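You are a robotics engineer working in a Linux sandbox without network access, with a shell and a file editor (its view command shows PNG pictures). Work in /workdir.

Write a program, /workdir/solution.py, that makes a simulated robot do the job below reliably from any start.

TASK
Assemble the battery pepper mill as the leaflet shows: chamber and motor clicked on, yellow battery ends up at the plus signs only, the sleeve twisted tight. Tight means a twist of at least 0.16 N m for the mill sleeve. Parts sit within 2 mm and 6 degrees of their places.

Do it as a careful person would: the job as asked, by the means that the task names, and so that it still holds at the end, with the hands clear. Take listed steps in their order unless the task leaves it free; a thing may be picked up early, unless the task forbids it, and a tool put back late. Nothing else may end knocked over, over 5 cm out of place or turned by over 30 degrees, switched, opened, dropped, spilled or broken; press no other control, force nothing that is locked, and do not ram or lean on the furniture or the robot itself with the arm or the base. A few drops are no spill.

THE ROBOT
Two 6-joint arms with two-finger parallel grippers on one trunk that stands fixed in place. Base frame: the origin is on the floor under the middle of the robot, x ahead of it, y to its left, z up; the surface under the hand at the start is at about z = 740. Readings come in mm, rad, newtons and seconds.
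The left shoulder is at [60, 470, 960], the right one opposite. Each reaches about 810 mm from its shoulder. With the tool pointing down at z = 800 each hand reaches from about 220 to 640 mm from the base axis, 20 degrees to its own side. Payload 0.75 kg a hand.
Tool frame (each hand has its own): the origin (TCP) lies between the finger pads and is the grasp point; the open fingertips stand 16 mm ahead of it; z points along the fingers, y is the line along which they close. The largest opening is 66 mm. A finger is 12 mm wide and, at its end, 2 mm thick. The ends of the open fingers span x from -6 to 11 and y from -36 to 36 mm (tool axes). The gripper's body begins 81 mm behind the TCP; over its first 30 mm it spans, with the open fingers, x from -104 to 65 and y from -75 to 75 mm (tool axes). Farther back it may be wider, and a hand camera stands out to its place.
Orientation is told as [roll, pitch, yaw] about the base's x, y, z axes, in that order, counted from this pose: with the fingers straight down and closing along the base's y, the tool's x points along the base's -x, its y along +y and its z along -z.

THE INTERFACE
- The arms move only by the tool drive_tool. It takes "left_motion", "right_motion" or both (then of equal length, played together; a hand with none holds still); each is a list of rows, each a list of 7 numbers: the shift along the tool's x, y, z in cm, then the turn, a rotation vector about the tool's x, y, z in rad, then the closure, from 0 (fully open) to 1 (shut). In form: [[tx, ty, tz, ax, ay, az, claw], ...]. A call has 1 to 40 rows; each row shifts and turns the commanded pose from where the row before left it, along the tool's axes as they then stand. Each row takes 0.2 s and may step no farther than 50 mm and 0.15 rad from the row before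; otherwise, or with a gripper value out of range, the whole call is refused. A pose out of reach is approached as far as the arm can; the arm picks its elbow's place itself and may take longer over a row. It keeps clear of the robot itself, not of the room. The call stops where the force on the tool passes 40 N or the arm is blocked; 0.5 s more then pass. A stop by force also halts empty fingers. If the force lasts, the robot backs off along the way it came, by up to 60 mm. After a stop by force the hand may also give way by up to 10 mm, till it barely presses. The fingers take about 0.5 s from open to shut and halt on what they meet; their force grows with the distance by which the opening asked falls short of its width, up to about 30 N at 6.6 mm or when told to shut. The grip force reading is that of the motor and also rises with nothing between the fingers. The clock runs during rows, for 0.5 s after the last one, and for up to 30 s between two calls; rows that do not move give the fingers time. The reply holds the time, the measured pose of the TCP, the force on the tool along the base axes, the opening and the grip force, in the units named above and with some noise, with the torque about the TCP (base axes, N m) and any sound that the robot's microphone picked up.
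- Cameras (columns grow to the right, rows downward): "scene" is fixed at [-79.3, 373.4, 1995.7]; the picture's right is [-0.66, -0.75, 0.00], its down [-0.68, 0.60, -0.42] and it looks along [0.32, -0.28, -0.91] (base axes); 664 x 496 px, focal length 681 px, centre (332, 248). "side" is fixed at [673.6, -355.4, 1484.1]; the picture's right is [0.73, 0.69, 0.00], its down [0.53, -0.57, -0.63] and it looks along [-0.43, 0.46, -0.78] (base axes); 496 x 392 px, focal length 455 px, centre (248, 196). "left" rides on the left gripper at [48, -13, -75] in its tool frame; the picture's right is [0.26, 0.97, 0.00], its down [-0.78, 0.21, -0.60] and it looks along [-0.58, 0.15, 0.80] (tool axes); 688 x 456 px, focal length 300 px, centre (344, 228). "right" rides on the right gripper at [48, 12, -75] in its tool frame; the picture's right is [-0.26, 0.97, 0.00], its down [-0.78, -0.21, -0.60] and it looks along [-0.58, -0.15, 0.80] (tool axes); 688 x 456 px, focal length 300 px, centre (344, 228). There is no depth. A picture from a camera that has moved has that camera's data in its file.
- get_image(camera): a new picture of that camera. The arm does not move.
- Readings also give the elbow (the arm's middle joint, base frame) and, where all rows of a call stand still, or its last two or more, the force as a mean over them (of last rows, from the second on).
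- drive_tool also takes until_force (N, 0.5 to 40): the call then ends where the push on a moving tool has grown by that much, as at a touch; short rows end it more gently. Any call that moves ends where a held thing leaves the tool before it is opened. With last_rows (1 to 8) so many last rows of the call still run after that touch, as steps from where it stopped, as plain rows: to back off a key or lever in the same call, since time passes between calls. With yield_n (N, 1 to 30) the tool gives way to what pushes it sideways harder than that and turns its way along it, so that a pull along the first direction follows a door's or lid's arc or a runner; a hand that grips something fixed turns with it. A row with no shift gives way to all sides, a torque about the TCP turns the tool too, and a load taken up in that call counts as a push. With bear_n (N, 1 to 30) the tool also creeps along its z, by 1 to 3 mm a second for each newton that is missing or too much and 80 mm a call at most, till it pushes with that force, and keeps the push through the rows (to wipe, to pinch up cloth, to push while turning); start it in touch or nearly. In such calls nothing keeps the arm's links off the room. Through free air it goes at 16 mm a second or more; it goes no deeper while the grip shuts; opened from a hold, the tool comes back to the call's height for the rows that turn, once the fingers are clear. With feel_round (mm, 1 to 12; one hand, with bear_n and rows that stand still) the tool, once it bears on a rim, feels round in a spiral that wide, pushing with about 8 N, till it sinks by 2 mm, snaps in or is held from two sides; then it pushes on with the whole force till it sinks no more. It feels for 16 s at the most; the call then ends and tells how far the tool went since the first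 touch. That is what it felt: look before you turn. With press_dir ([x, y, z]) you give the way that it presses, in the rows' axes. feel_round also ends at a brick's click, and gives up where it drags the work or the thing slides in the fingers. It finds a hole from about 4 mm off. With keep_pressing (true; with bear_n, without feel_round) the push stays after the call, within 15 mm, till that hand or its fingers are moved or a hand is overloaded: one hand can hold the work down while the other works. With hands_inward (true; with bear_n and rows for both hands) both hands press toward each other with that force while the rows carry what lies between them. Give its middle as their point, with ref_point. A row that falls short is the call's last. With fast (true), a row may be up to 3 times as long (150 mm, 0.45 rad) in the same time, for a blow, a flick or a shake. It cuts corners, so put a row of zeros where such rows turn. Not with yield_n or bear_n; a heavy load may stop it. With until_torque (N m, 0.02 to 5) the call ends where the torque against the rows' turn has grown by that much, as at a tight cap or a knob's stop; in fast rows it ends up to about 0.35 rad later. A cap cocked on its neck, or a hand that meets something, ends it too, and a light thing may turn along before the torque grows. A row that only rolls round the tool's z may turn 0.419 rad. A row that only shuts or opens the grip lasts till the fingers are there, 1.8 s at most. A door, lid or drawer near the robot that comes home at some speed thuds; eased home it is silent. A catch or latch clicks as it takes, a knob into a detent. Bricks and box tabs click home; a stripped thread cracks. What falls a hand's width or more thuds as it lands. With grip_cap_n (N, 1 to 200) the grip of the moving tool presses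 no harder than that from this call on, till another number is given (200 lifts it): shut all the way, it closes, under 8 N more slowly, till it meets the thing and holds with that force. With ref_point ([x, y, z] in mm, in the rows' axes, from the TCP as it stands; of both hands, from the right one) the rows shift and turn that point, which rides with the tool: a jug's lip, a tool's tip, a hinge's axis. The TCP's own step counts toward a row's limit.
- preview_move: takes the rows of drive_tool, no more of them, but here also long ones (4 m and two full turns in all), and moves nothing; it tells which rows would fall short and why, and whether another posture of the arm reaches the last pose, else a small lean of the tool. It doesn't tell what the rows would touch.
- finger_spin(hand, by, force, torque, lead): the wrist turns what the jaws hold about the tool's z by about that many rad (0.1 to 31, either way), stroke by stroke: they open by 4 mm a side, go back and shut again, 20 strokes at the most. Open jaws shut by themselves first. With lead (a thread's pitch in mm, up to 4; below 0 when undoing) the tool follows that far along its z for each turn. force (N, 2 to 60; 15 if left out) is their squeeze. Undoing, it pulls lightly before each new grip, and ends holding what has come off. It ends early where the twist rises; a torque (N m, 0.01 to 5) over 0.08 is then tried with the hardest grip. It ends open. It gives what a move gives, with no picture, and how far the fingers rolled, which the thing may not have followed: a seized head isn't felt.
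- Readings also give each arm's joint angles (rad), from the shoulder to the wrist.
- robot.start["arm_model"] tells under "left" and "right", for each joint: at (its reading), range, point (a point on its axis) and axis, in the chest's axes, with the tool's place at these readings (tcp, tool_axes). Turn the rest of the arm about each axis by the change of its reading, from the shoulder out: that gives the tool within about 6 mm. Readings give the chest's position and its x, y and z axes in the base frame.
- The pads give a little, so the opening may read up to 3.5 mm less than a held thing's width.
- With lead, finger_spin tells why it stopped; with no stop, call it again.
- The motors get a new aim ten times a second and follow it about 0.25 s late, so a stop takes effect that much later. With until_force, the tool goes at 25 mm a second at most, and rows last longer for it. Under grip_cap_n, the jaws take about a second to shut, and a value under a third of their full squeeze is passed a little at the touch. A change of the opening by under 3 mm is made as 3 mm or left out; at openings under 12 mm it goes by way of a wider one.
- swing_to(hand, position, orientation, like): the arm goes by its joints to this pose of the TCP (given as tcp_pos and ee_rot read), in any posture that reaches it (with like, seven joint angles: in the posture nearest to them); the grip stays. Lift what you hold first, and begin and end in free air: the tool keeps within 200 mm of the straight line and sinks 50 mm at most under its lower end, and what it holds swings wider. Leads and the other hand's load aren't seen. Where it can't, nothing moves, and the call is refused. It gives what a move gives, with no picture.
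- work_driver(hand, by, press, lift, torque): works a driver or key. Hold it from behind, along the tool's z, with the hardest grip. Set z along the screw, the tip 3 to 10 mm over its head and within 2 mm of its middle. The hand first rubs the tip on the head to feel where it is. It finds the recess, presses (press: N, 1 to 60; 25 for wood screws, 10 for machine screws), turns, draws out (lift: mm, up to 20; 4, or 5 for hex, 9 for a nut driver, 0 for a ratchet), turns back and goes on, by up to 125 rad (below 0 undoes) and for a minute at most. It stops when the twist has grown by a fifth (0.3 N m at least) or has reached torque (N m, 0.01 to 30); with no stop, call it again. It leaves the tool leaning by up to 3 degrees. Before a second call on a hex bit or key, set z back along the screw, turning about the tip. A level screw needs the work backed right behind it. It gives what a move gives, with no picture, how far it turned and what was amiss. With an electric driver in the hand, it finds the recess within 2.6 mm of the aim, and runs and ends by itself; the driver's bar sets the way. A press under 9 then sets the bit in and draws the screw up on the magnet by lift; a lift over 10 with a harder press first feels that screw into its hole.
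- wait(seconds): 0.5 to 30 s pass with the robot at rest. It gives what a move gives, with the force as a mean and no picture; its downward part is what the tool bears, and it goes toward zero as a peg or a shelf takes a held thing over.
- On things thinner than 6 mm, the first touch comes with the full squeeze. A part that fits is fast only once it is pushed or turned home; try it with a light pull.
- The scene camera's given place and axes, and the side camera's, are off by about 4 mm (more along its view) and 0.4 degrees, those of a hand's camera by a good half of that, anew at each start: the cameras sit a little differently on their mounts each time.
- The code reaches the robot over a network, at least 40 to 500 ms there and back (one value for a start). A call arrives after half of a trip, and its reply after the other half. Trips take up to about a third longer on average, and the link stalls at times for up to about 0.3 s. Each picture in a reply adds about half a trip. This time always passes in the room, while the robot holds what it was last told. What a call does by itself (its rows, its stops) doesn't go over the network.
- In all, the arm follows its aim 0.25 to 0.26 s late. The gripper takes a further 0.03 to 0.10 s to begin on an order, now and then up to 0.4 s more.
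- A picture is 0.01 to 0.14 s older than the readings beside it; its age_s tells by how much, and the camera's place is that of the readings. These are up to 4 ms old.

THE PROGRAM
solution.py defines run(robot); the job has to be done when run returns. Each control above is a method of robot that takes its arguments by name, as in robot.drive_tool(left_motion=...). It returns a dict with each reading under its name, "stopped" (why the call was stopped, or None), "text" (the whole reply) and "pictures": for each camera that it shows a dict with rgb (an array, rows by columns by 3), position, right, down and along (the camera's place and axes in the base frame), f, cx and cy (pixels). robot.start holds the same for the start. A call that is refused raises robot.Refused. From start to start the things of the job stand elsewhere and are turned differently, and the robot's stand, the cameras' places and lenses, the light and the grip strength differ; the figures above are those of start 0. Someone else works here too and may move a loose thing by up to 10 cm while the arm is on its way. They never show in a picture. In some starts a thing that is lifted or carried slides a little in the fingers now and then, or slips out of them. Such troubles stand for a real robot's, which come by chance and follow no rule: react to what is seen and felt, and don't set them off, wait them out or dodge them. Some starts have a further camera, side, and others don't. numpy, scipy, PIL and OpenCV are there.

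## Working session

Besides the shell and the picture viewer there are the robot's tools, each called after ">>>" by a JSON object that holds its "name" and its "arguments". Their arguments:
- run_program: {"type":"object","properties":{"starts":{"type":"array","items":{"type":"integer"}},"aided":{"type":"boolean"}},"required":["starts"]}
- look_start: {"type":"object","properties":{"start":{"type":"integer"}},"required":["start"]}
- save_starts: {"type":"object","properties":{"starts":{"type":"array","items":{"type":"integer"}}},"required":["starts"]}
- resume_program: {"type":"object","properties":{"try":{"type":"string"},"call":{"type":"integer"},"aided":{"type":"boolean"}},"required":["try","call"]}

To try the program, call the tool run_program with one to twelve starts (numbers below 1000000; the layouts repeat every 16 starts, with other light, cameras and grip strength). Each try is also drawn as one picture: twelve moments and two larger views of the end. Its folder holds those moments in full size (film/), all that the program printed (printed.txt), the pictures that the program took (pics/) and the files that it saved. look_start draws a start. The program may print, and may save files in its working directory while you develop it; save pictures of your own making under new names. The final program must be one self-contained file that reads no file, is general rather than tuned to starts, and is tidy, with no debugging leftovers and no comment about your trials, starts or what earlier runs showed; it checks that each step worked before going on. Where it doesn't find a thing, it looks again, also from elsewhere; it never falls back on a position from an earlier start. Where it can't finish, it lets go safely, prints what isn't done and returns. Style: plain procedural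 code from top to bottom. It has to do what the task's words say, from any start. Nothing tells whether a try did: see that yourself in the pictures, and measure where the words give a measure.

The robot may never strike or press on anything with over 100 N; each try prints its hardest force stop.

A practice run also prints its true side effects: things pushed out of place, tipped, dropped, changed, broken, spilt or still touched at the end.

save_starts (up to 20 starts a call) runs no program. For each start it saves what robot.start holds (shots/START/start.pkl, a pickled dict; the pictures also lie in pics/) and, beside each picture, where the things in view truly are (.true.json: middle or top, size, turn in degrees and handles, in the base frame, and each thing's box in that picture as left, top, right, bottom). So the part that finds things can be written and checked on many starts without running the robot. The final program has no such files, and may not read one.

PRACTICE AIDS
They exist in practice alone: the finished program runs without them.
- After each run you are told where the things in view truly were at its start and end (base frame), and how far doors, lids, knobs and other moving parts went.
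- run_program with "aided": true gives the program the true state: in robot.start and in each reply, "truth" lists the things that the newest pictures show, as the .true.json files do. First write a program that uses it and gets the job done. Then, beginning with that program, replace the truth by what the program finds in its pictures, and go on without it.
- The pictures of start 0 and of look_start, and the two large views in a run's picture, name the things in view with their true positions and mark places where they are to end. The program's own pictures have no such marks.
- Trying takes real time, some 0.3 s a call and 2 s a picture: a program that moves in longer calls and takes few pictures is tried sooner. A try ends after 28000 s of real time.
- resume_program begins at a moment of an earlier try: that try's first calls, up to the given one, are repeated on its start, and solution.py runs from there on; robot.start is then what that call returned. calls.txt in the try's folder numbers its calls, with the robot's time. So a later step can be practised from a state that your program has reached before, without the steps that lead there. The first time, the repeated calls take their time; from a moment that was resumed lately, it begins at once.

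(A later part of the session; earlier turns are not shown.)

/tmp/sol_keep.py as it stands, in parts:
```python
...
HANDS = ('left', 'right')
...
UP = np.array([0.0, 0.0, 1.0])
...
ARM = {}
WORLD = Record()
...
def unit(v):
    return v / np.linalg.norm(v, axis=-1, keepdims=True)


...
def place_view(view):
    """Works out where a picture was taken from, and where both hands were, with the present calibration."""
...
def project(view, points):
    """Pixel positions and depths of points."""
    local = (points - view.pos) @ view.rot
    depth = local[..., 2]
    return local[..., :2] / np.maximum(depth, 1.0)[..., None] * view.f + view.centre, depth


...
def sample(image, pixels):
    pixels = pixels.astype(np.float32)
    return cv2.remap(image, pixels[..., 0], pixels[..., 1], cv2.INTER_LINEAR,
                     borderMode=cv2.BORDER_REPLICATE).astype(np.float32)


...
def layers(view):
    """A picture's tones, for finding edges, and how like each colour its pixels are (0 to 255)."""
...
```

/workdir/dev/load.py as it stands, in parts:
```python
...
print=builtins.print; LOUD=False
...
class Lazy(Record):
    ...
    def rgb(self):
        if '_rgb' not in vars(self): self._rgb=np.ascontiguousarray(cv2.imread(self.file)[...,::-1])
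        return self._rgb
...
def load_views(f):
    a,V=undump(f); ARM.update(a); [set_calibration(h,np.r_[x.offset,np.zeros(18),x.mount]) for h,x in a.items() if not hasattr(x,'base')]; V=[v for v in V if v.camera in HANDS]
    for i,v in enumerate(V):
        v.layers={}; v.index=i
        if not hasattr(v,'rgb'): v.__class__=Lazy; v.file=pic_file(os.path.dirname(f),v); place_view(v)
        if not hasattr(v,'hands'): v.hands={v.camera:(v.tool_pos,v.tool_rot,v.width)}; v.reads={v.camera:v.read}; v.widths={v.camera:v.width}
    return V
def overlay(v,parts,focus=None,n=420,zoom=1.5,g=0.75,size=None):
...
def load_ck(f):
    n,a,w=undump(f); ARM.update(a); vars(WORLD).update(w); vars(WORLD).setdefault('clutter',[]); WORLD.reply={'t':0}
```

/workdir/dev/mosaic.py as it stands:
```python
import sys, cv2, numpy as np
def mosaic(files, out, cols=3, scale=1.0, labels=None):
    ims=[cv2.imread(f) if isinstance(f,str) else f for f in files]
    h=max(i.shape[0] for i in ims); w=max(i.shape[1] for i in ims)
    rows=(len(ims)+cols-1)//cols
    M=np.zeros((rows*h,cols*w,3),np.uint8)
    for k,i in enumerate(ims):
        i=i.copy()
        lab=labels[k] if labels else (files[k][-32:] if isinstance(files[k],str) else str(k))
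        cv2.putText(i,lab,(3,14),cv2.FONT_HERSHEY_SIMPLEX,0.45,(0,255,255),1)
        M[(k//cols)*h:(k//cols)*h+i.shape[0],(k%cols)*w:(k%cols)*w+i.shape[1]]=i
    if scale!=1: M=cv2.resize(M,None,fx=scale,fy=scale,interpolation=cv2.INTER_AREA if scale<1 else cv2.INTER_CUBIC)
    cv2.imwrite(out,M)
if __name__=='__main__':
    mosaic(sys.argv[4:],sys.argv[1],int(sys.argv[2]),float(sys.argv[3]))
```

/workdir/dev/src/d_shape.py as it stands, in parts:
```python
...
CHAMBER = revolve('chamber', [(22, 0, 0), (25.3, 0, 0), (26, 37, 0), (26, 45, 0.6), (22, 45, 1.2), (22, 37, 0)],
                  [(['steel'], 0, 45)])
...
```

```bash
cd /workdir && grep -v "DEV fit" runs/041_start220/log.txt | cut -c1-700 | awk '/CHECKPOINT 4 /,/CHECKPOINT 8 /'; cat runs/041_start220/printed.txt | tail -30 | cut -c1-300; cat /tmp/a1.py
```

```text
CHECKPOINT 4 call 213 t 292.4
=== mill 1 [315.2  59.3 740.3] cpu 61 MB 448
DEV locate burr ring 2 2 0.56 0.55 0.56 0.56 0.49 0.53 0.56 best 0.56 [-0.2 -0.6  0.3] 0.3
DEV seated? [(0.74, 126), (0.43, 146), (0.14, 178)] 0.00249554367201426
DEV off seat burr ring [-0.3  0.2 -0. ] 0.9 0.74 127 
CHECKPOINT 5 call 222 t 303.4
=== mill 2 [315.1  58.5 740.3] cpu 62 MB 448
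DEV locate burr shaft 1 2 0.47 0.19 0.47 0.17 0.18 0.47 0.19 best 0.47 [ 0.4 -0.6  0.2] 0.4
DEV examine burr shaft [(0.49, 269, 93), (0.19, 263, 91)] [ 0.1  0.2 -0.3] [274.1 333.8 747.3]
DEV plan burr shaft 0.0 None None 322.4
DEV detour 0.2070960615488806 left [350. 300. 758.] burr shaft
DEV locate burr shaft 1 1 0.54 0.21 0.18 0.54 0.19 0.53 0.54 best 0.54 [ 0.2 -0.1  0.5] 0.0
DEV glide 40.6(5.0,0.0|4) 38.9(1.2,0.0|2) 32.1(0.5,0.0|5) 23.8(0.8,0.0|5) 18.5(1.2,0.0|5) 13.6(0.9,0.0|5) 10.5(0.3,0.0|5) 8.3(1.3,0.0|5) 4.6(1.3,0.0|5) 3.0(0.6,0.0|4) 1.7(1.3,0.0|5) -0.3(0.8,0.0|5)
DEV centre c-0.6,-0.4
DEV closed burr shaft 10.4 32.8
DEV locate burr shaft 1 1 0.47 0.46 0.45 0.25 0.26 0.23 0.22 0.12 0.23 0.15 0.13 0.11 best 0.47 [-0.3 -0.   0.3] 0.7
DEV locate burr shaft 1 1 0.48 0.46 0.48 0.21 0.23 0.19 0.20 0.10 0.16 0.12 0.09 0.14 best 0.48 [-0.2 -0.  -0.4] 3.0
DEV glide 48.3(0.6,0.0|9)
360 s: something is in the way where the burr shaft is to be set down
CHECKPOINT 6 call 263 t 363.5
=== mill 2 [315.1  58.5 740.3] cpu 69 MB 448
DEV plan burr shaft 0.0 None None 363.5
DEV detour 0.24447657363797254 left [350. 300. 758.] burr shaft
DEV locate burr shaft 1 1 0.45 0.30 0.46 0.24 0.31 0.24 0.28 0.18 0.19 0.18 0.16 0.16 best 0.45 [ 1.3 -0.2 -2.5] 10.5
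374 s: the burr shaft has slid in the fingers
CHECKPOINT 7 call 270 t 379.8
=== mill 2 [315.1  58.5 740.3] cpu 77 MB 448
DEV plan burr shaft 0.0 None None 379.8
DEV detour 0.24861589892014807 left [350. 300. 758.] burr shaft
DEV locate burr shaft 1 1 0.45 0.46 0.35 0.26 0.31 0.23 0.22 0.19 0.19 0.17 0.24 0.16 best 0.45 [ 0.1  0.1 -0.1] 0.2
DEV glide 46.4(1.1,0.0|6) 41.8(1.5,0.0|11) 35.2(2.8,0.0|16) 35.5(1.8,0.0|10)
396 s: something is in the way where the burr shaft is to be set down
CHECKPOINT 8 call 282 t 399.3
['put on the chamber', 'put on the motor', 'put on the battery', 'put on the battery', 'put on the battery', 'put on the battery', 'put on the sleeve', 'twist the sleeve tight']
import cv2,sys,numpy as np
run=sys.argv[1]; names=sys.argv[2:]
ims=[]
for n in names:
    im=cv2.imread(f'{run}/pics/{n}.png') if not n.endswith('.png') else cv2.imread(f'{run}/{n}')
    im=cv2.resize(im,(516,342)); im=np.clip((im/255.)**.75*265,0,255).astype(np.uint8); cv2.putText(im,n,(5,20),0,.6,(0,255,255),2); ims.append(im)
while len(ims)%3: ims.append(ims[0]*0)
cv2.imwrite('dev/m1.png',np.vstack([np.hstack(ims[i:i+3]) for i in range(0,len(ims),3)]))
```

```bash
cd /workdir && sed -n 250,300p runs/041_start220/calls.txt | cut -c1-200; ls runs/041_start220/pics | grep png | sed -n 45,75p | tr '\n' ' '
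```

```text
250 344.5 s drive_tool
251 345.6 s wait
252 347.2 s drive_tool
253 348.4 s wait
254 348.5 s get_image
255 351.4 s drive_tool
256 355.3 s drive_tool
257 356.4 s wait
258 356.6 s get_image
259 359.3 s drive_tool
260 360.1 s drive_tool
261 361.2 s wait
262 362.4 s wait
263 363.5 s wait
264 370.8 s drive_tool
265 373.2 s drive_tool
266 374.3 s wait
267 374.4 s get_image
268 377.5 s wait
269 378.6 s wait
270 379.8 s wait
271 386.4 s drive_tool
272 388.5 s drive_tool
273 389.6 s wait
274 389.8 s get_image
275 392.5 s drive_tool
276 393.4 s drive_tool
277 394.2 s drive_tool
278 395.1 s drive_tool
279 395.9 s drive_tool
280 397.0 s wait
281 398.2 s wait
282 399.3 s wait
283 400.2 s drive_tool
284 401.4 s wait
285 401.5 s get_image
286 404.4 s wait
287 405.5 s wait
288 406.8 s drive_tool
289 408.2 s drive_tool
290 409.1 s drive_tool
291 410.0 s drive_tool
292 410.8 s drive_tool
293 411.7 s drive_tool
294 412.5 s drive_tool
295 413.4 s drive_tool
296 414.3 s drive_tool
297 415.1 s drive_tool
298 416.0 s drive_tool
299 416.9 s drive_tool
300 417.8 s drive_tool
227_right.png 232_right.png 233_left.png 250_left.png 253_right.png 260_left.png 265_left.png 271_left.png 289_left.png 293_left.png 303_left.png 310_left.png 322_left.png 356_left.png 359_left.png 362_left.png 365_left.png 368_left.png 371_left.png 374_left.png 377_left.png 381_left.png 384_left.png 387_left.png 390_left.png 395_right.png 399_right.png 402_right.png 405_right.png 408_right.png 411_right.png 
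```

```bash
cd /workdir && python3 /tmp/a1.py runs/041_start220 260_left 265_left 271_left 289_left 293_left 303_left 310_left 322_left 356_left && grep -v "DEV fit" runs/041_start220/log.txt | cut -c1-700 | awk '/CHECKPOINT 8 /,/CHECKPOINT 11 /'; grep get_image runs/041_start220/calls.txt | sed -n 45,62p | tr '\n' ';'
```

```text
CHECKPOINT 8 call 282 t 399.3
=== mill 2 [315.1  58.5 740.3] cpu 84 MB 448
DEV locate burr shaft 1 1 0.31 0.24 0.43 0.25 0.43 0.19 0.24 0.22 0.19 0.17 0.22 0.18 best 0.43 [ 1.7  0.3 -2.1] 22.0
401 s: the burr shaft has slid in the fingers
DEV glide 59.1(3.3,0.0|5) 58.3(1.8,0.0|0) 51.4(0.8,0.0|4) 43.5(1.6,0.0|4) 35.6(1.2,0.0|4) 28.1(0.7,0.0|4) 23.6(0.8,0.0|13) 20.3(2.3,0.0|19) 12.8(1.0,0.0|12) 12.4(0.7,2.8|18) 10.2(2.5,0.0|20) 9.7(2.6,0.0|18) 9.7(2.2,0.0|12) 9.7(1.7,2.4|21) 8.8(2.0,0.0|24) 7.9(2.4,0.0|24) 5.0(2.2,0.0|21) 1.7(0.3,0.0|14) -2.2(2.2,0.0|18)
428 s: the burr shaft is not where it was taken to be
CHECKPOINT 9 call 313 t 431.4
=== mill 2 [315.1  58.5 740.3] cpu 86 MB 448
DEV locate sleeve 1 5 0.66 best 0.66 [ 0.  -0.1 -0.4] 0.1
DEV locate motor 1 5 0.45 best 0.45 [-0.2 -0.1 -0. ] 0.1
DEV locate battery 1 5 0.50 best 0.50 [-0.  -0.1 -0.4] 0.0
DEV locate battery 1 5 0.56 best 0.56 [-0.3 -0.1 -0.4] 0.0
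DEV locate battery 1 5 0.48 best 0.48 [0.2 0.  0.2] 0.0
DEV locate battery 1 5 0.53 best 0.53 [-0.2 -0.  -0.2] 0.0
DEV locate chamber 1 5 0.08 best 0.62 [0. 0. 0.] 0.0
DEV locate burr ring 2 5 0.66 best 0.66 [-0.2 -0.1  0.2] 0.4
DEV locate burr ring 2 5 0.66 best 0.66 [2.2 1.2 0.2] 0.4
DEV locate burr ring 2 5 0.66 best 0.66 [-1.8  2.4  0.2] 0.4
DEV locate burr ring 2 5 0.19 best 0.58 [0. 0. 0.] 0.0
DEV found chamber [([271.0, -411.0, 765.0], 0.25), ([270.0, -410.0, 765.0], 0.24)]
DEV seated? [(0.06, 234), (0.09, 232), (0.21, 339)] 
DEV found burr shaft [([350.0, 301.0, 757.0], 0.4), ([350.0, 303.0, 779.0], 0.31)]
529 s: not to be seen: chamber
CHECKPOINT 10 call 395 t 547.8
=== mill 2 [314.9  58.5 740.5] cpu 102 MB 466
DEV locate burr shaft 1 2 0.49 0.13 0.18 0.28 0.18 0.19 0.50 best 0.49 [ 0.5 -0.5  0.2] 0.5
DEV examine burr shaft [(0.49, 279, 94), (0.22, 280, 90)] [ 0.  -0.1  0. ] [350.2 300.7 757.4]
DEV plan burr shaft 0.24 left (75, 14) 560.9
DEV locate burr shaft 1 1 0.51 0.15 0.14 0.50 0.50 0.22 0.37 best 0.51 [-0.3  0.1  0.2] 0.1
DEV glide 34.2(4.3,0.0|2) 34.6(1.0,0.0|2) 27.5(1.7,0.0|4) 21.0(0.3,0.0|5) 15.3(0.4,0.0|5) 11.4(0.8,0.0|4) 8.1(1.2,0.0|4) 4.6(1.6,0.0|4) 3.3(1.0,0.0|5) 1.1(2.0,0.0|4) -0.5(0.7,0.0|3)
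DEV centre c-0.7,0.0
DEV closed burr shaft 10.4 28.6
DEV locate burr shaft 1 1 0.43 0.31 0.46 0.24 0.43 0.14 0.25 0.13 0.15 0.12 0.16 0.21 best 0.43 [-1.1  0.1  3.6] 5.8
DEV locate burr shaft 1 1 0.51 0.36 0.52 0.26 0.40 0.22 0.19 0.17 0.17 0.19 0.18 0.23 best 0.51 [ 0.4 -0.3 -1.6] 6.4
DEV locate burr ring 2 2 0.53 0.55 0.57 0.57 0.57 0.53 0.53 best 0.53 [0.1 0.5 0.2] 0.2
DEV glide 19.0(4.1,0.0|2) 17.6(1.3,0.0|-6) 14.0(1.4,0.0|-8) 11.6(1.0,0.0|-6) 8.9(0.6,0.0|-7) 5.6(2.3,0.0|-7) 5.0(1.5,0.0|-6) 4.0(1.0,0.0|-7) 3.0(1.0,0.0|-6) 2.9(0.8,1.4|-5) 1.7(0.5,0.0|-7)
DEV lined [True, True, True] [ 0.   0.1 -0.3] 0.51 0.57
DEV glide 24.6(1.8,0.0|-6) 18.4(2.8,0.0|4) 16.7(2.2,0.0|4) 12.5(1.3,0.0|4) 9.7(0.7,0.0|4) 7.3(0.9,0.0|4) 5.5(1.3,0.0|4) 4.6(0.3,0.0|4) 4.2(0.6,1.1|4) 2.3(1.4,0.0|4) 1.9(1.6,1.1|3) 1.3(1.4,0.0|2) 0.5(0.2,0.0|3) -0.0(0.2,0.0|6)
DEV height -0.0 entry 16 goal 0.0 [-5.3  3.8  5.8]
CHECKPOINT 11 call 470 t 643.7
221 301.2 s get_image;227 313.3 s get_image;232 322.6 s get_image;237 330.6 s get_image;254 348.5 s get_image;258 356.6 s get_image;267 374.4 s get_image;274 389.8 s get_image;285 401.5 s get_image;317 436.3 s get_image;320 438.7 s get_image;323 441.9 s get_image;326 445.1 s get_image;329 448.4 s get_image;332 451.6 s get_image;335 454.6 s get_image;338 459.3 s get_image;341 463.1 s get_image;
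```

View /workdir/dev/m1.png

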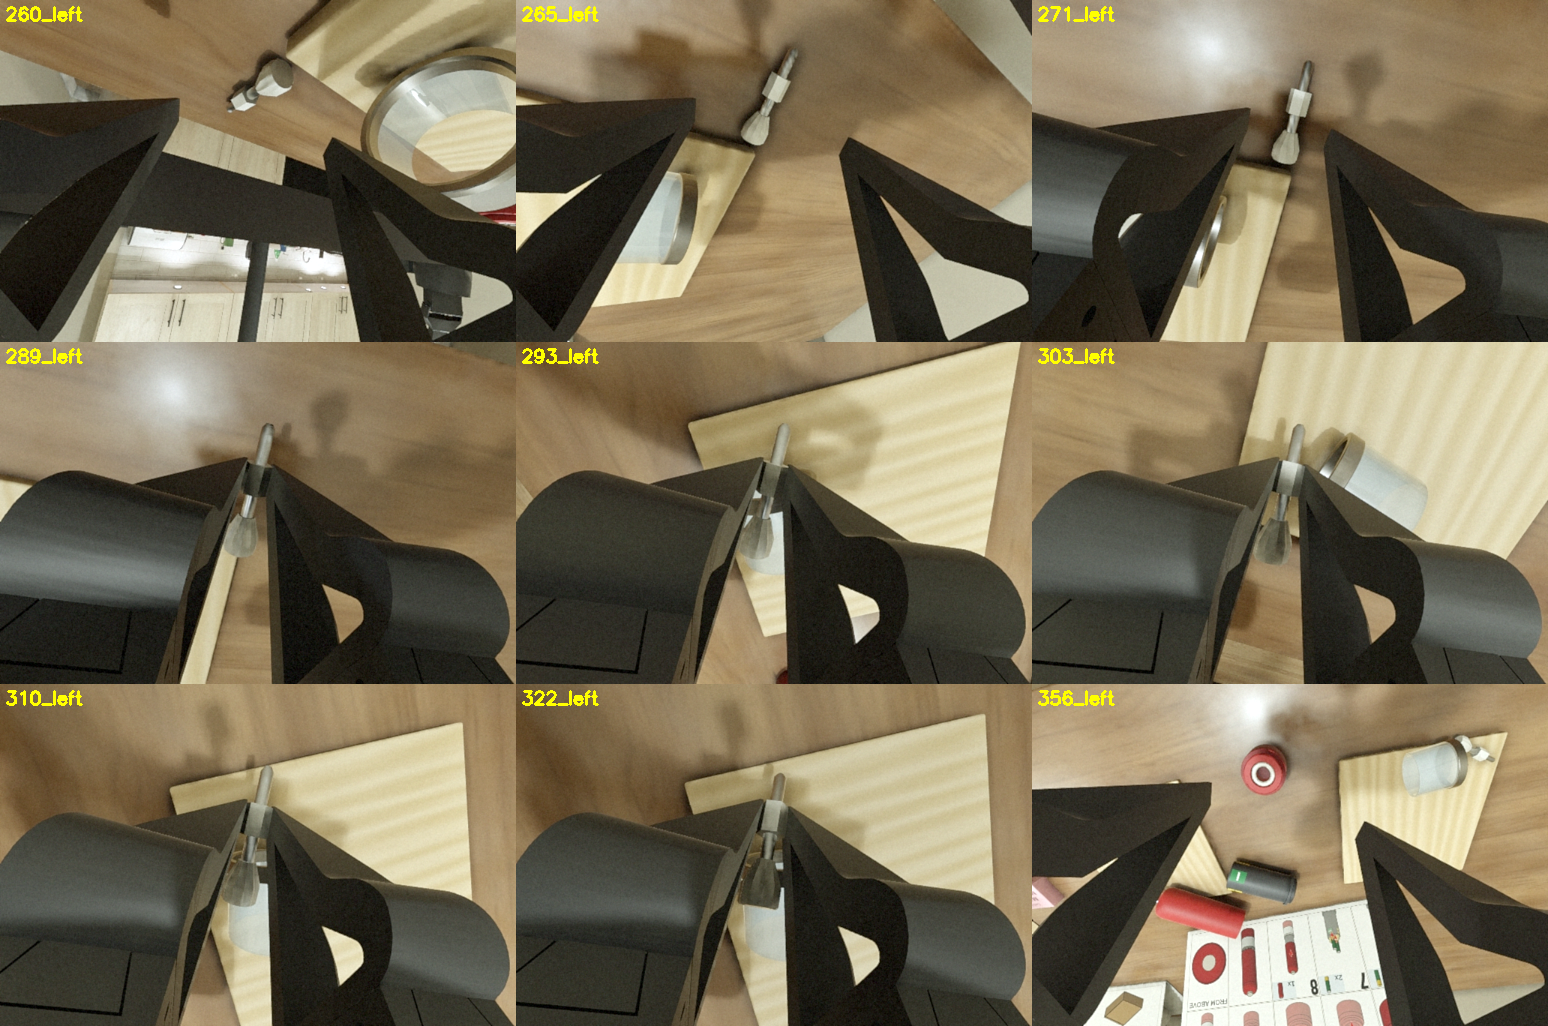

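```bash
cd /workdir; cat dev/sf.py; grep -n "seated?\|CHECKPOINT\|not where" runs/041_start215/log.txt | cut -c1-200 | sed -n 1,30p; cat dev/src/f_fit.py
```

```text
# show fits: run index[:viewpos] ...
exec(open('dev/load.py').read())
run=glob.glob('runs/%s*'%sys.argv[1])[0]; V=load_views(run+'/views.pkl'); F=undump(run+'/fits.pkl'); ims=[]; labs=[]
if len(sys.argv)==2:
    for i,(P,vs) in enumerate(F): print(i,P[0].shape.name,len(P),round(float(P[0].score),2),vs,end=' | ')
    sys.exit()
import os
for a in sys.argv[2:]:
    P,vs=F[int(a.split(':')[0])]
    for k in ([vs[int(a.split(':')[1])]] if ':' in a else vs):
        ims.append(overlay(V[k],P,n=int(os.environ.get('N',370)),zoom=float(os.environ.get('Z',1.6)))); labs.append('%s v%d %s'%(a,k,V[k].camera))
mosaic(ims,'dev/m1.png',min(len(ims),int(os.environ.get('C',3))),labels=labs)
57:CHECKPOINT 1 call 84 t 131.4
311:CHECKPOINT 2 call 140 t 204.7
334:CHECKPOINT 3 call 149 t 219.7
605:CHECKPOINT 4 call 212 t 298.6
625:DEV seated? [(0.75, 105), (0.42, 111), (0.13, 142)] 0.00139672307279076
628:CHECKPOINT 5 call 221 t 310.5
907:CHECKPOINT 6 call 312 t 428.6
927:DEV seated? [(0.4, 229), (0.12, 284), (0.11, 289)] 
930:CHECKPOINT 7 call 321 t 442.5
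1208:CHECKPOINT 8 call 407 t 550.2
1227:DEV seated? [(0.59, 502), (0.55, 498)] 
1229:564 s: the chamber is not where it was taken to be
1230:CHECKPOINT 9 call 418 t 569.2
1549:CHECKPOINT 10 call 501 t 697.6
1826:CHECKPOINT 11 call 586 t 825.5
2029:CHECKPOINT 12 call 671 t 946.7
2263:CHECKPOINT 13 call 756 t 1075.2
2499:CHECKPOINT 14 call 841 t 1201.1
2684:CHECKPOINT 15 call 926 t 1323.2
2848:CHECKPOINT 16 call 1011 t 1444.5
3027:CHECKPOINT 17 call 1096 t 1577.8
3263:CHECKPOINT 18 call 1181 t 1713.1
3501:CHECKPOINT 19 call 1263 t 1833.2
# ---------------------------------------------------------------- fitting a part to pictures

MARCH = np.r_[np.arange(1.0, 8, 1.0), 8 * 1.12 ** np.arange(28)]


def new_part(shape, pos, rot):
    """A part whose pose is given in the base frame, or in the tool frame of the hand that holds it."""
    return Record(shape=shape, pos=np.array(pos, float), rot=rot, hand=None, score=0.0, support=0, checks=0,
                  slipping=False)


def middle(part):
    return part.pos + part.rot[:, 2] * part.shape.height / 2


def carrier(part, view=None):
    """The frame that a part's pose is given in, now or at the time of a picture."""
    if part.hand is None:
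        return np.zeros(3), np.eye(3)
    return tool_pose(part.hand) if view is None else view.hands[part.hand][:2]


def world_pose(part, view=None):
    pos, rot = carrier(part, view)
    return pos + rot @ part.pos, rot @ part.rot


def model_edges(shape, eye, spacing):
    """Points on the edges that face the eye (part's frame), the edges' directions, and outward normals."""
    count = int(np.clip(2 * np.pi * shape.radius / spacing, 16, 72))
    azimuth = (np.arange(count) + 0.5)[:, None] * 2 * np.pi / count
    sight = np.stack(np.broadcast_arrays(eye[0] * np.cos(azimuth) + eye[1] * np.sin(azimuth), eye[2]),
                     axis=-1) - shape.corners
    way_in, normal_in = np.roll(shape.ways, 1, axis=0), np.roll(shape.normals, 1, axis=0)
    bisector = unit(normal_in + shape.normals)
    before, after, across = ((sight * n).sum(axis=-1) > 0 for n in (normal_in, shape.normals, bisector))
    early = shape.corners - shape.chamfers[:, None] * way_in
    late = shape.corners + shape.chamfers[:, None] * shape.ways
    on_wall = np.where(np.abs(normal_in[:, :1]) > np.abs(shape.normals[:, :1]), early, late)
    spot = np.where((before == after)[..., None], 0.7 * on_wall + 0.15 * (early + late),
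                    np.where((before == across)[..., None], late, early))
    shown = np.where(shape.smooth, before ^ after, before | after) & (shape.corners[:, 0] > 0)
    shown &= np.diff(np.floor(np.arange(count + 1)[:, None] * shape.corners[:, 0] / shape.radius), axis=0) > 0
    points = [ring_points(spot[..., 0], spot[..., 1], azimuth)[shown]]
    ways = [ring_points(np.ones(len(early)), 0.0, azimuth + np.pi / 2)[shown]]
    normals = [ring_points(bisector[:, 0], bisector[:, 1], azimuth)[shown]]
    for a, b, normal in zip(late, np.roll(early, -1, axis=0), shape.normals):
        cosine = (a[0] - normal[1] * (eye[2] - a[1]) / max(normal[0], 1e-6)) / max(np.hypot(*eye[:2]), 1e-6)
        if normal[0] > 0.3 and abs(cosine) < 0.97:
            count = int(norm(b - a) * min(2 * np.hypot(*unit(eye - [0, 0, a[1]])[:2]), 1) / spacing + 0.7)
            line = a + (b - a) * (np.arange(count)[:, None] + 0.5) / max(count, 1)
            for angle in np.arctan2(eye[1], eye[0]) + np.arccos(cosine) * np.array([1, -1]):
                points.append(ring_points(line[:, 0], line[:, 1], angle))
                ways.append(np.tile(ring_points(*unit(b - a), angle), (count, 1)))
                normals.append(np.tile(ring_points(*normal, angle), (count, 1)))
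    edges = np.array([np.concatenate(points), np.concatenate(ways), np.concatenate(normals)])
    if shape.marks is not None:
        facing = (unit(eye - shape.marks[0]) * shape.marks[2]).sum(axis=1) > 0.25
        edges = np.concatenate([edges, shape.marks[:, facing]], axis=1)
    return edges


def behind_part(part, view, points, own=False):
    """Which points (base frame) a part hides in a picture. The chamber's own edges show through its plastic."""
    pos, rot = world_pose(part, view)
    local, shape = (points - pos) @ rot, part.shape
    toward = unit((view.pos - pos) @ rot - local)
    centre = np.array([0, 0, shape.height / 2]) - local
    along, size = (centre * toward).sum(axis=1), np.hypot(shape.radius, shape.height / 2)
    near = ((centre ** 2).sum(axis=1) - along ** 2 < size ** 2) & (along > -size)
    lengths = (along[near, None] - size).clip(min=0) + MARCH
    marched = local[near, None] + lengths[..., None] * toward[near, None]
    inside = shape_distance(shape, marched) < 0
    if shape is CHAMBER and own:
        inside &= marched[..., 2] > 37
    near[near] = inside.any(axis=1)
    return near


def visible(view, points, parts, owner=None):
    """Which points a picture shows, with the grippers and these parts in the way."""
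    shown = in_picture(view, *project(view, points))
    shown[shown] = ~behind_grippers(view, points[shown])
    for part in parts:
        shown[shown] = ~behind_part(part, view, points[shown], part is owner)
    return shown


def turn_to_labels(motor, views, others):
    """Turns the motor's model about its axis until its labels lie on those in the pictures; tells if they do."""
    azimuths = np.radians(np.arange(0, 360, 3))
    sign, seen = np.zeros(len(azimuths)), np.zeros(len(azimuths))
    for view, height in itertools.product(views, (LABEL_FROM + 3, LABEL_TO - 3)):
        pos, rot = world_pose(motor, view)
        points = pos + ring_points(23.0, height, azimuths) @ rot.T
        facing = (unit(view.pos - points) * (ring_points(1.0, 0.0, azimuths) @ rot.T)).sum(axis=1)
        weight, pixels = facing.clip(min=0) * visible(view, points, others), project(view, points)[0][None]
        sign += weight * (sample(layers(view)['yellow'], pixels) - sample(layers(view)['green'], pixels))[0] / 255
        seen += weight
    off = azimuths[:60, None] - azimuths
    pattern = np.sign(np.cos(2 * off)) * (np.abs(wrap(4 * off)) < 4 * LABEL_SPAN)
    match = 2 * pattern @ sign - np.abs(pattern) @ seen
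    if np.abs(sign).sum() > 3:
        motor.rot = motor.rot @ about(2, wrap(2 * azimuths[match.argmax()]) / 2)
    print('DEV labels', np.abs(sign).sum().round(1), (pattern[match.argmax()] @ sign).round(1), seen.sum().round(1)) if LOUD > 1 else 0  # DEV
    return pattern[match.argmax()] @ sign > max(0.6 * np.abs(sign).sum(), 6)


def edge_evidence(part, pivot, view, drift, others, spread):
    """For each visible edge point: how it moves with the pose and with the picture, and the edges near it.

    The drift is the number of pixels by which the whole picture is taken to be shifted.
    """
    pos, rot = world_pose(part, view)
    origin, frame = carrier(part, view)
    pixel_size = max(norm(origin + frame @ middle(part) - view.pos), 60) / view.f
    points, ways, normals = (a @ rot.T for a in model_edges(part.shape, (view.pos - pos) @ rot, 4 * pixel_size))
    keep = visible(view, pos + points + 0.6 * normals, others, part)
    if keep.sum() < 6:
        return None
    points, ways = pos + points[keep], ways[keep]
    pixels, depth = project(view, points)
    by_point = pixel_slopes(view, pixels, depth)
    along = unit(np.einsum('nij,nj->ni', by_point, ways))
    across = along[:, ::-1] * [1, -1]
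    by_shift = np.einsum('ni,nij->nj', across, by_point)
    slopes = np.c_[by_shift @ frame, np.cross(points - origin - frame @ pivot, by_shift) @ frame, across]
    reach = int(np.clip(2 * np.percentile(norm(slopes * spread), 80) + 3, 4, 30))
    offsets = np.arange(-reach, reach + 1.0)
    line = (pixels + drift)[:, None] + offsets[:, None] * across[:, None]
    strip = [sample(layers(view)['tone'], line + k * along[:, None]) for k in (-1.5, 0, 1.5)]
    strength = norm(np.gradient(sum(strip), axis=1)) / 3
    lengthwise = norm(strip[2] - strip[0]) / 3
    left, mid, right = strength[:, :-2], strength[:, 1:-1], strength[:, 2:]
    clean = (mid - 1.5 * lengthwise[:, 1:-1]).clip(min=0)
    weight = np.where((mid > left) & (mid >= right), clean ** 2 / (clean ** 2 + 3.0 ** 2), 0)
    colours = [colour for zone in part.shape.zones for colour in zone[0]]
    if 'steel' not in colours:
        likeness = sample(colour_map(view, colours), line)
        weight *= 0.2 + 0.8 * ndimage.maximum_filter1d(likeness, 5, axis=1)[:, 1:-1] / 255
    found = offsets[1:-1] + np.clip(0.5 * (left - right) / np.minimum(left - 2 * mid + right, -1e-6), -1, 1)
    best = np.argsort(-weight, axis=1)[:, :5]
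    return slopes, np.take_along_axis(found, best, axis=1), np.take_along_axis(weight, best, axis=1)


def best_shift(slopes, found, weight, pull, starts):
    """The change that lays most edge points on edges, in units of its spread, tried from several starts."""
    slopes, found, weight = (a.astype(np.float32) for a in (slopes, found, weight))
    shift = np.random.default_rng(0).normal(size=(starts, len(pull))).astype(np.float32)
    shift[0] = 0
    for width in (3.0, 2.5, 2.0, 1.6, 1.3, 1.0, 0.8, 0.7) if starts > 1 else (1.0, 0.8, 0.7, 0.7):
        match = weight / (1 + ((found - (shift @ slopes.T)[:, :, None]) / (2 * width)) ** 2) ** 3
        kept = np.argsort(-match.max(axis=2).mean(axis=1))[:max(1, len(shift) * 3 // 4)]
        share = match[kept] / (match[kept].sum(axis=2, keepdims=True) + 0.3) / (10 * width ** 2)
        normal = (slopes.T * share.sum(axis=2)[:, None]) @ slopes + np.eye(len(pull))
        shift = np.linalg.solve(normal, ((share * found).sum(axis=2) @ slopes + pull)[..., None])[..., 0]
        shift = shift.astype(np.float32)
    return shift[0], np.linalg.inv(normal[0])


def fit_groups(groups, views, others=(), slop=0.4, starts=30):
    """Moves rigid groups of parts to where their edges lie in the pictures, and scores each part from 0 to 1.

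    A group is a list of parts with its spread, which tells how far it may be off: shifts, and turns
    about its first part's middle, in its carrier's axes. All pictures but the last may themselves
    be off by the slop. Gives the covariance of the groups' poses.
    """
    parts, first = [part for group, _ in groups for part in group], 6 * len(groups)
    others = parts + [other for other in others if other not in parts]
    slops = [slop * view.f / max(norm(world_pose(parts[0], view)[0] - view.pos), 80) for view in views[:-1]]
    spreads = np.concatenate([spread for _, spread in groups] + [np.repeat(slops + [1e-3], 2)])
    total = np.zeros(len(spreads))
    for stage in range(3):
        evidence = []
        for (g, (group, _)), (v, view) in itertools.product(enumerate(groups), enumerate(views)):
            columns = np.r_[6 * g:6 * g + 6, first + 2 * v:first + 2 * v + 2]
            for part in group:
                part.score, part.support = 0.0, 0
                seen = edge_evidence(part, middle(group[0]), view, total[columns[6:]], others,
                                     spreads[columns] * (stage == 0))
                if seen:
                    evidence.append((np.full(len(seen[0]), parts.index(part)),
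                                     seen[0] @ np.diag(spreads)[columns], *seen[1:]))
        if not evidence:
            return np.diag(spreads[:first] ** 2)
        owner, slopes, found, weight = (np.concatenate(e) for e in zip(*evidence))
        some = slice(None, None, len(slopes) // 700 + 1 if stage == 0 else 1)
        shift, doubt = best_shift(slopes[some], found[some], weight[some], -total / spreads, 1 if stage else starts)
        total += shift * spreads
        for (group, _), change in zip(groups, (shift * spreads)[:first].reshape(-1, 6)):
            centre, rot = middle(group[0]), turn(change[3:])
            for part in group:
                part.pos, part.rot = centre + change[:3] + rot @ (part.pos - centre), rot @ part.rot
    match = (weight / (1 + ((found - (slopes @ shift)[:, None]) / 1.6) ** 2) ** 2).max(axis=1)
    for i, part in enumerate(parts):
        part.support = (owner == i).sum()
        part.score = match[owner == i].sum() / (part.support + 10)
    print('DEV fit', [(p.shape.name, round(float(p.score), 2), int(p.support)) for p in parts], (total[:first].reshape(-1, 6) * [1, 1, 1, 57.3, 57.3, 57.3]).round(1).tolist(), total[first:-2].round(1)) if LOUD else 0  # DEV
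    return (doubt * np.outer(spreads, spreads))[:first, :first]


def fit_part(part, views, shift, swing, others=(), **options):
    """Fits one part that may be off by about this shift and swing in any direction. Gives its score."""
    if part.shape is MOTOR:
        turn_to_labels(part, views, [other for other in others if other is not part])
    fit_groups([([part], np.r_[np.ones(3) * shift, np.ones(3) * swing])], views, others, **options)
    return part.score
```

```bash
cd /workdir && sed -n 1208,1229p runs/041_start215/log.txt | cut -c1-260; grep -n "fits\|FITS" dev/full.py | head; cat dev/full.py | head -40
```

```text
CHECKPOINT 8 call 407 t 550.2
=== mill 3 [385.2 109.1 749.8] cpu 79 MB 450
DEV fit [('foot', 0.17, 192), ('burr ring', 0.0, 0), ('burr shaft', 0.17, 40), ('chamber', 0.55, 499)] [[0.5, -2.9, -0.1, 0.3, -0.3, 0.0]] [-0.6 -0. ]
DEV fit [('foot', 0.18, 193), ('burr ring', 0.0, 0), ('burr shaft', 0.19, 40), ('chamber', 0.55, 498)] [[0.0, 0.3, 0.2, 0.0, -0.1, -0.0]] [-0.4  0.1]
DEV fit [('foot', 0.11, 192), ('burr ring', 0.0, 0), ('burr shaft', 0.16, 39), ('chamber', 0.27, 499)] [[-9.5, -2.8, -0.6, 0.0, -0.5, -0.0]] [-0.1 -0.1]
DEV fit [('foot', 0.12, 192), ('burr ring', 0.0, 0), ('burr shaft', 0.12, 40), ('chamber', 0.58, 502)] [[-4.3, -1.1, 0.2, 0.1, 0.2, 0.0]] [-0.5  0.2]
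DEV fit [('foot', 0.18, 192), ('burr ring', 0.0, 0), ('burr shaft', 0.17, 40), ('chamber', 0.55, 499)] [[-6.5, -14.7, -0.1, 0.3, -0.3, -0.0]] [-0.8  0. ]
DEV fit [('foot', 0.18, 193), ('burr ring', 0.0, 0), ('burr shaft', 0.19, 40), ('chamber', 0.54, 498)] [[-0.0, 0.0, 0.2, 0.0, -0.1, -0.0]] [-0.4  0.1]
DEV fit [('foot', 0.1, 194), ('burr ring', 0.0, 0), ('burr shaft', 0.1, 40), ('chamber', 0.16, 503)] [[6.4, -6.8, -1.8, -0.0, -0.2, 0.0]] [0.1 0. ]
DEV fit [('foot', 0.22, 191), ('burr ring', 0.0, 0), ('burr shaft', 0.19, 43), ('chamber', 0.32, 506)] [[3.1, -3.6, -0.7, 0.1, -0.0, 0.0]] [ 0.2 -0.3]
DEV fit [('foot', 0.07, 194), ('burr ring', 0.0, 0), ('burr shaft', 0.11, 40), ('chamber', 0.31, 506)] [[10.1, -4.7, 0.4, -0.2, 0.3, -0.0]] [ 0. -0.]
DEV fit [('foot', 0.18, 193), ('burr ring', 0.0, 0), ('burr shaft', 0.18, 40), ('chamber', 0.54, 498)] [[4.2, 2.0, -0.2, 0.4, -0.5, -0.0]] [-0.3  0.3]
DEV fit [('foot', 0.14, 193), ('burr ring', 0.0, 0), ('burr shaft', 0.14, 40), ('chamber', 0.55, 501)] [[7.0, 7.2, -0.4, -0.2, -0.1, 0.0]] [-0.   0.2]
DEV fit [('foot', 0.18, 192), ('burr ring', 0.0, 0), ('burr shaft', 0.18, 40), ('chamber', 0.55, 498)] [[0.5, 2.0, 0.4, 0.3, -0.2, 0.0]] [-0.4  0. ]
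DEV fit [('foot', 0.15, 193), ('burr ring', 0.0, 0), ('burr shaft', 0.14, 40), ('chamber', 0.53, 504)] [[-6.7, 6.6, -0.4, -0.3, -0.2, 0.0]] [ 0.1 -0.2]
DEV fit [('foot', 0.14, 192), ('burr ring', 0.0, 0), ('burr shaft', 0.17, 40), ('chamber', 0.55, 499)] [[0.2, 2.3, 0.3, 0.4, -0.1, 0.0]] [-0.5 -0. ]
DEV locate chamber 4 2 0.43 0.44 0.43 0.29 0.42 0.43 0.43 best 0.43 [ 0.5 -2.6  0.1] 0.5
DEV fit [('chamber', 0.59, 502)] [[-0.1, -0.7, -0.6, -0.0, 0.2, 0.0]] [-0.9  0.2]
DEV fit [('chamber', 0.55, 498)] [[0.1, -0.3, -6.8, -0.1, -0.1, -0.0]] [0.1 0.1]
DEV seated? [(0.59, 502), (0.55, 498)] 
DEV fit [('chamber', 0.58, 486), ('foot', 0.23, 187), ('burr ring', 0.0, 0), ('burr shaft', 0.43, 41)] [[-0.0, -0.1, 0.1, -0.1, 0.1, -0.0], [-0.4, 0.6, 0.8, -0.3, -0.3, -0.0]] [-0.8  0.2]
564 s: the chamber is not where it was taken to be
@guarded
def run(robot):
    global LOUD; LOUD=2
    if 'BLOB' in globals():
        restore(robot,BLOB); work()
    else: _run(Spy(robot))
    builtins.print(left_to_do())
```

```bash
cd /workdir && cat > /tmp/c1.py <<'E'
exec(open('dev/load.py').read())
run='runs/041_start215'
V=load_views(run+'/views.pkl'); load_ck(run+'/ck_8.pkl')
vs=[v for v in V if 380<v.n<=418]
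print([(v.n,v.camera) for v in vs])
for v in vs: place_view(v)
ch=[p for p in WORLD.parts if p.shape is CHAMBER][0]
ims=[overlay(v,WORLD.mill+[ch],focus=WORLD.mill[0],size=75,n=480) for v in vs[-6:]]
mosaic(ims,'dev/m1.png',3,labels=[str(v.n) for v in vs[-6:]])
E
python3 /tmp/c1.py
```

```text
[(381, 'right'), (382, 'left'), (412, 'left'), (415, 'right')]
```

View /workdir/dev/m1.png

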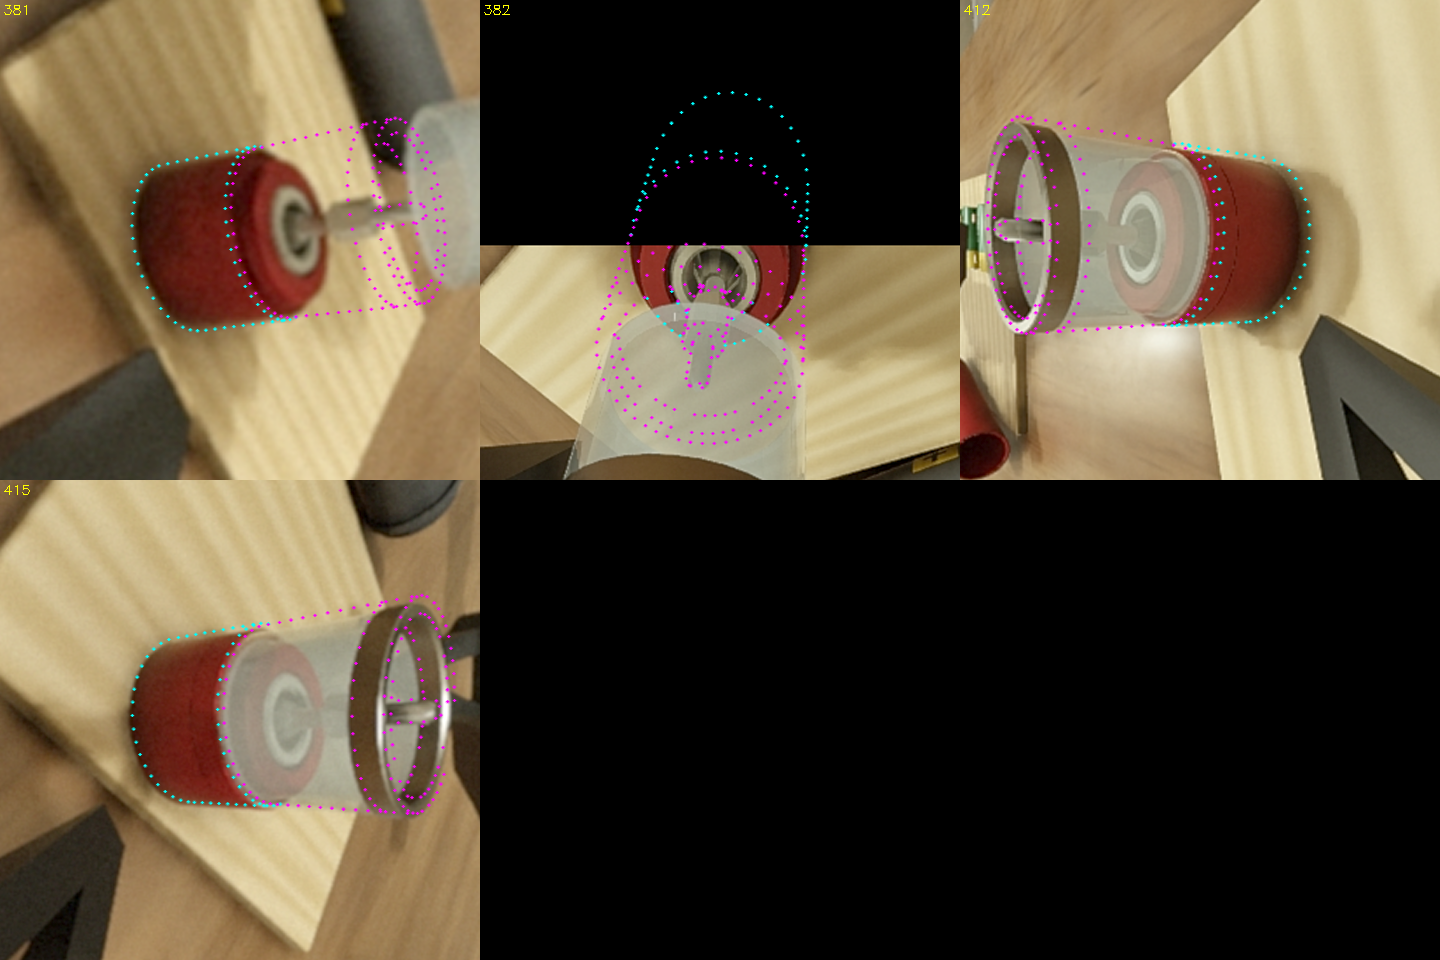

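```bash
cd /workdir && cat dev/src/d_cam.py; grep -n "zones\|'red'" dev/src/d_shape.py dev/src/g_find.py
```

```text
# ---------------------------------------------------------------- cameras

def camera_mount(hand, error=np.zeros(6)):
    """Place and axes of a hand's camera in its tool frame, with the mounting error applied."""
    s = SIDE[hand]
    along = unit(np.array([-0.5769, 0.1527 * s, 0.8024]))
    right = unit(np.cross([0.0, 0.0, s], along) * -s)
    axes = np.stack([right, np.cross(along, right), along], axis=1)
    return np.array([47.65, -12.7 * s, -75.05]) + error[:3], turn(error[3:]) @ axes


def place_view(view):
    """Works out where a picture was taken from, and where both hands were, with the present calibration."""
    hand, arm = view.camera, ARM[view.camera]
    bias = np.median(arm.biases, axis=0)
    place, axes = camera_mount(hand)
    rot = turn(-bias[3:]) @ view.given_rot @ axes.T
    view.reads[hand] = posture_near(hand, view.given_pos - bias[:3] - rot @ place, rot, view.reads[hand], True)
    view.hands = {h: (*forward(h, q + joint_error(h, q)), view.widths[h]) for h, q in view.reads.items()}
    place, axes = camera_mount(hand, arm.mount)
    pos, rot = view.hands[hand][:2]
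    view.pos, view.rot = pos + rot @ place, rot @ axes


def look(hand):
    """A new picture from a hand's camera."""
    picture, arm = WORLD.robot.get_image(camera=hand)['pictures'][hand], ARM[hand]
    view = Record(camera=hand, rgb=np.asarray(picture['rgb'], np.uint8), f=picture['f'], layers={},
                  centre=np.array([picture['cx'], picture['cy']]) - 0.5, given_pos=np.array(picture['position']),
                  given_rot=turn(turn_vector(np.array([picture['right'], picture['down'], picture['along']]).T)),
                  reads={h: ARM[h].read for h in HANDS}, widths={h: ARM[h].width for h in HANDS})
    place, axes = camera_mount(hand)
    arm.biases.append(np.r_[view.given_pos - arm.read_pos - arm.read_rot @ place,
                            turn_vector(view.given_rot @ (arm.read_rot @ axes).T)])
    place_view(view)
    return view


def project(view, points):
    """Pixel positions and depths of points."""
    local = (points - view.pos) @ view.rot
    depth = local[..., 2]
    return local[..., :2] / np.maximum(depth, 1.0)[..., None] * view.f + view.centre, depth


def pixel_slopes(view, pixels, depth):
    """How the pixel positions of some points change as the points move."""
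    slopes = np.dstack([np.broadcast_to(view.f * np.eye(2), (len(depth), 2, 2)), view.centre - pixels])
    return slopes / np.maximum(depth, 20)[:, None, None] @ view.rot.T


def rays(view, pixels):
    pixels = np.asarray(pixels, float)
    return unit(np.concatenate([(pixels - view.centre) / view.f, np.ones(pixels.shape[:-1] + (1,))],
                               axis=-1) @ view.rot.T)


def in_picture(view, pixels, depth):
    return (depth > 25) & np.all((pixels > 3) & (pixels < np.array(view.rgb.shape[1::-1]) - 4), axis=-1)


def sample(image, pixels):
    pixels = pixels.astype(np.float32)
    return cv2.remap(image, pixels[..., 0], pixels[..., 1], cv2.INTER_LINEAR,
                     borderMode=cv2.BORDER_REPLICATE).astype(np.float32)


# ---------------------------------------------------------------- colours

def ramp(value, zero, one):
    return np.clip((value - zero) / (one - zero), 0, 1)


def balance_white(views, points):
    """Takes each camera's white from the paper around the printed points that it sees."""
    for hand in HANDS:
        colours = []
        for view in (v for v in views if v.camera == hand):
            pixels, depth = project(view, points + [0, 6, 0])
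            pixels = pixels[in_picture(view, pixels, depth)].astype(int)
            colours.append(view.rgb[pixels[:, 1], pixels[:, 0]])
        colours = np.concatenate(colours)
        ARM[hand].white = np.median(colours[colours.min(axis=1) >= np.percentile(colours.min(axis=1), 70)], axis=0)


def layers(view):
    """A picture's tones, for finding edges, and how like each colour its pixels are (0 to 255)."""
    if not view.layers:
        image = cv2.GaussianBlur(view.rgb, (0, 0), 0.7) / ARM[view.camera].white.astype(np.float32)
        red, green, blue = cv2.split(np.log(image + 0.06))
        warm, sunny, light = red - green, green - blue, image.max(axis=2)
        grey = ramp(np.abs(warm), 0.2, 0.12) * ramp(np.abs(sunny), 0.21, 0.13)
        tone, cool = (0.8 * image) ** 0.7, cv2.GaussianBlur(blue - red, (0, 0), 1)
        slope = np.hypot(*(cv2.Sobel(tone, -1, *order) for order in ((1, 0), (0, 1)))).max(axis=2)
        busy = ramp(cv2.GaussianBlur(cv2.dilate(slope, np.ones((3, 3))), (0, 0), 1.5), 0.1, 0.35)
        fine = ramp(cv2.morphologyEx(cool, cv2.MORPH_TOPHAT, np.ones((31, 31))), 0.07, 0.2)
        maps = dict(red=ramp(warm - sunny, 0.2, 0.45), green=ramp(warm, -0.12, -0.3),
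                    yellow=ramp(sunny - np.abs(warm), 0.45, 0.7), pale=grey * ramp(light, 0.2, 0.35),
                    dark=grey * ramp(light, 0.7, 0.5),
                    board=ramp(warm, 0.17, 0.12) * ramp(sunny, 0.12, 0.2) * ramp(light, 0.4, 0.55),
                    steel=fine * busy * ramp(np.abs(cool), 0.45, 0.25), busy=busy, tone=tone)
        view.layers = {name: (255 * m.clip(0, 1)).astype(np.uint8) for name, m in maps.items()}
    return view.layers


def colour_map(view, colours):
    return np.maximum.reduce([layers(view)[name] for name in colours])


dev/src/d_shape.py:11:def revolve(name, outline, zones, marks=None, smooth=()):
dev/src/d_shape.py:31:                  skin=np.concatenate(skin), zones=zones, marks=marks, smooth=np.isin(range(len(outline)), smooth))
dev/src/d_shape.py:64:                        (13.3, 25, 0), (0, 25, 0)], [(['red'], 0, 41)])
dev/src/d_shape.py:77:                            (10, 146, 1), (0, 146, 0), (0, 115, 0), (23.1, 115, 0)], [(['red'], 0, 138)], smooth=[2, 3, 4])
dev/src/g_find.py:127:                  colours=mean_colours(views, points, ['red', 'green', 'yellow', 'steel', 'dark']))
dev/src/g_find.py:167:    fields = [np.maximum.reduce([volume.colours[c] for c in zone[0]]) for zone in shape.zones]
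dev/src/g_find.py:169:    insides = [cloud[(gaps < 0) & (heights > low) & (heights < high)][:40] for _, low, high in shape.zones]
```

```bash
cd /workdir && cat > /tmp/c2.py <<'E'
exec(open('dev/load.py').read())
run='runs/041_start215'
V=load_views(run+'/views.pkl'); load_ck(run+'/ck_8.pkl')
vs=[v for v in V if 411<v.n<=418]+V[:2]+V[12:14]
print({h:ARM[h].white for h in HANDS})
ims=[]
for v in vs:
    place_view(v); L=layers(v)
    ims+= [v.rgb[...,::-1], cv2.cvtColor(L['red'],cv2.COLOR_GRAY2BGR)]
    foot=WORLD.mill[0]
    P=foot.pos+unit((v.pos-foot.pos)*[1,1,0])*26+np.outer([5,10,15,20,25],UP)
    print(v.camera,sample(v.rgb,project(v,P)[0][None])[0].tolist())
ims=[cv2.resize(i,(400,266)) for i in ims]
cv2.imwrite('dev/m1.png',np.vstack([np.hstack(ims[i:i+4]) for i in range(0,len(ims),4)]))
E
python3 /tmp/c2.py
```

```text
{'left': array([195., 195., 175.]), 'right': array([203., 198., 176.])}
left [[27.0, 12.0, 4.0], [49.0, 14.0, 6.0], [64.0, 16.0, 8.0], [76.0, 18.0, 9.0], [82.0, 19.0, 10.0]]
right [[49.0, 13.0, 5.0], [61.0, 14.0, 7.0], [66.0, 13.0, 7.0], [75.0, 14.0, 9.0], [75.0, 16.0, 10.0]]
left [[191.0, 175.0, 127.0], [191.0, 177.0, 127.0], [192.0, 177.0, 129.0], [193.0, 178.0, 129.0], [191.0, 177.0, 129.0]]
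left [[144.0, 125.0, 78.0], [144.0, 126.0, 78.0], [146.0, 127.0, 80.0], [146.0, 127.0, 80.0], [145.0, 127.0, 80.0]]
left [[194.0, 180.0, 132.0], [189.0, 173.0, 124.0], [190.0, 175.0, 126.0], [197.0, 185.0, 140.0], [193.0, 179.0, 131.0]]
right [[32.0, 21.0, 8.0], [26.0, 19.0, 10.0], [27.0, 19.0, 12.0], [26.0, 20.0, 12.0], [28.0, 20.0, 13.0]]
```

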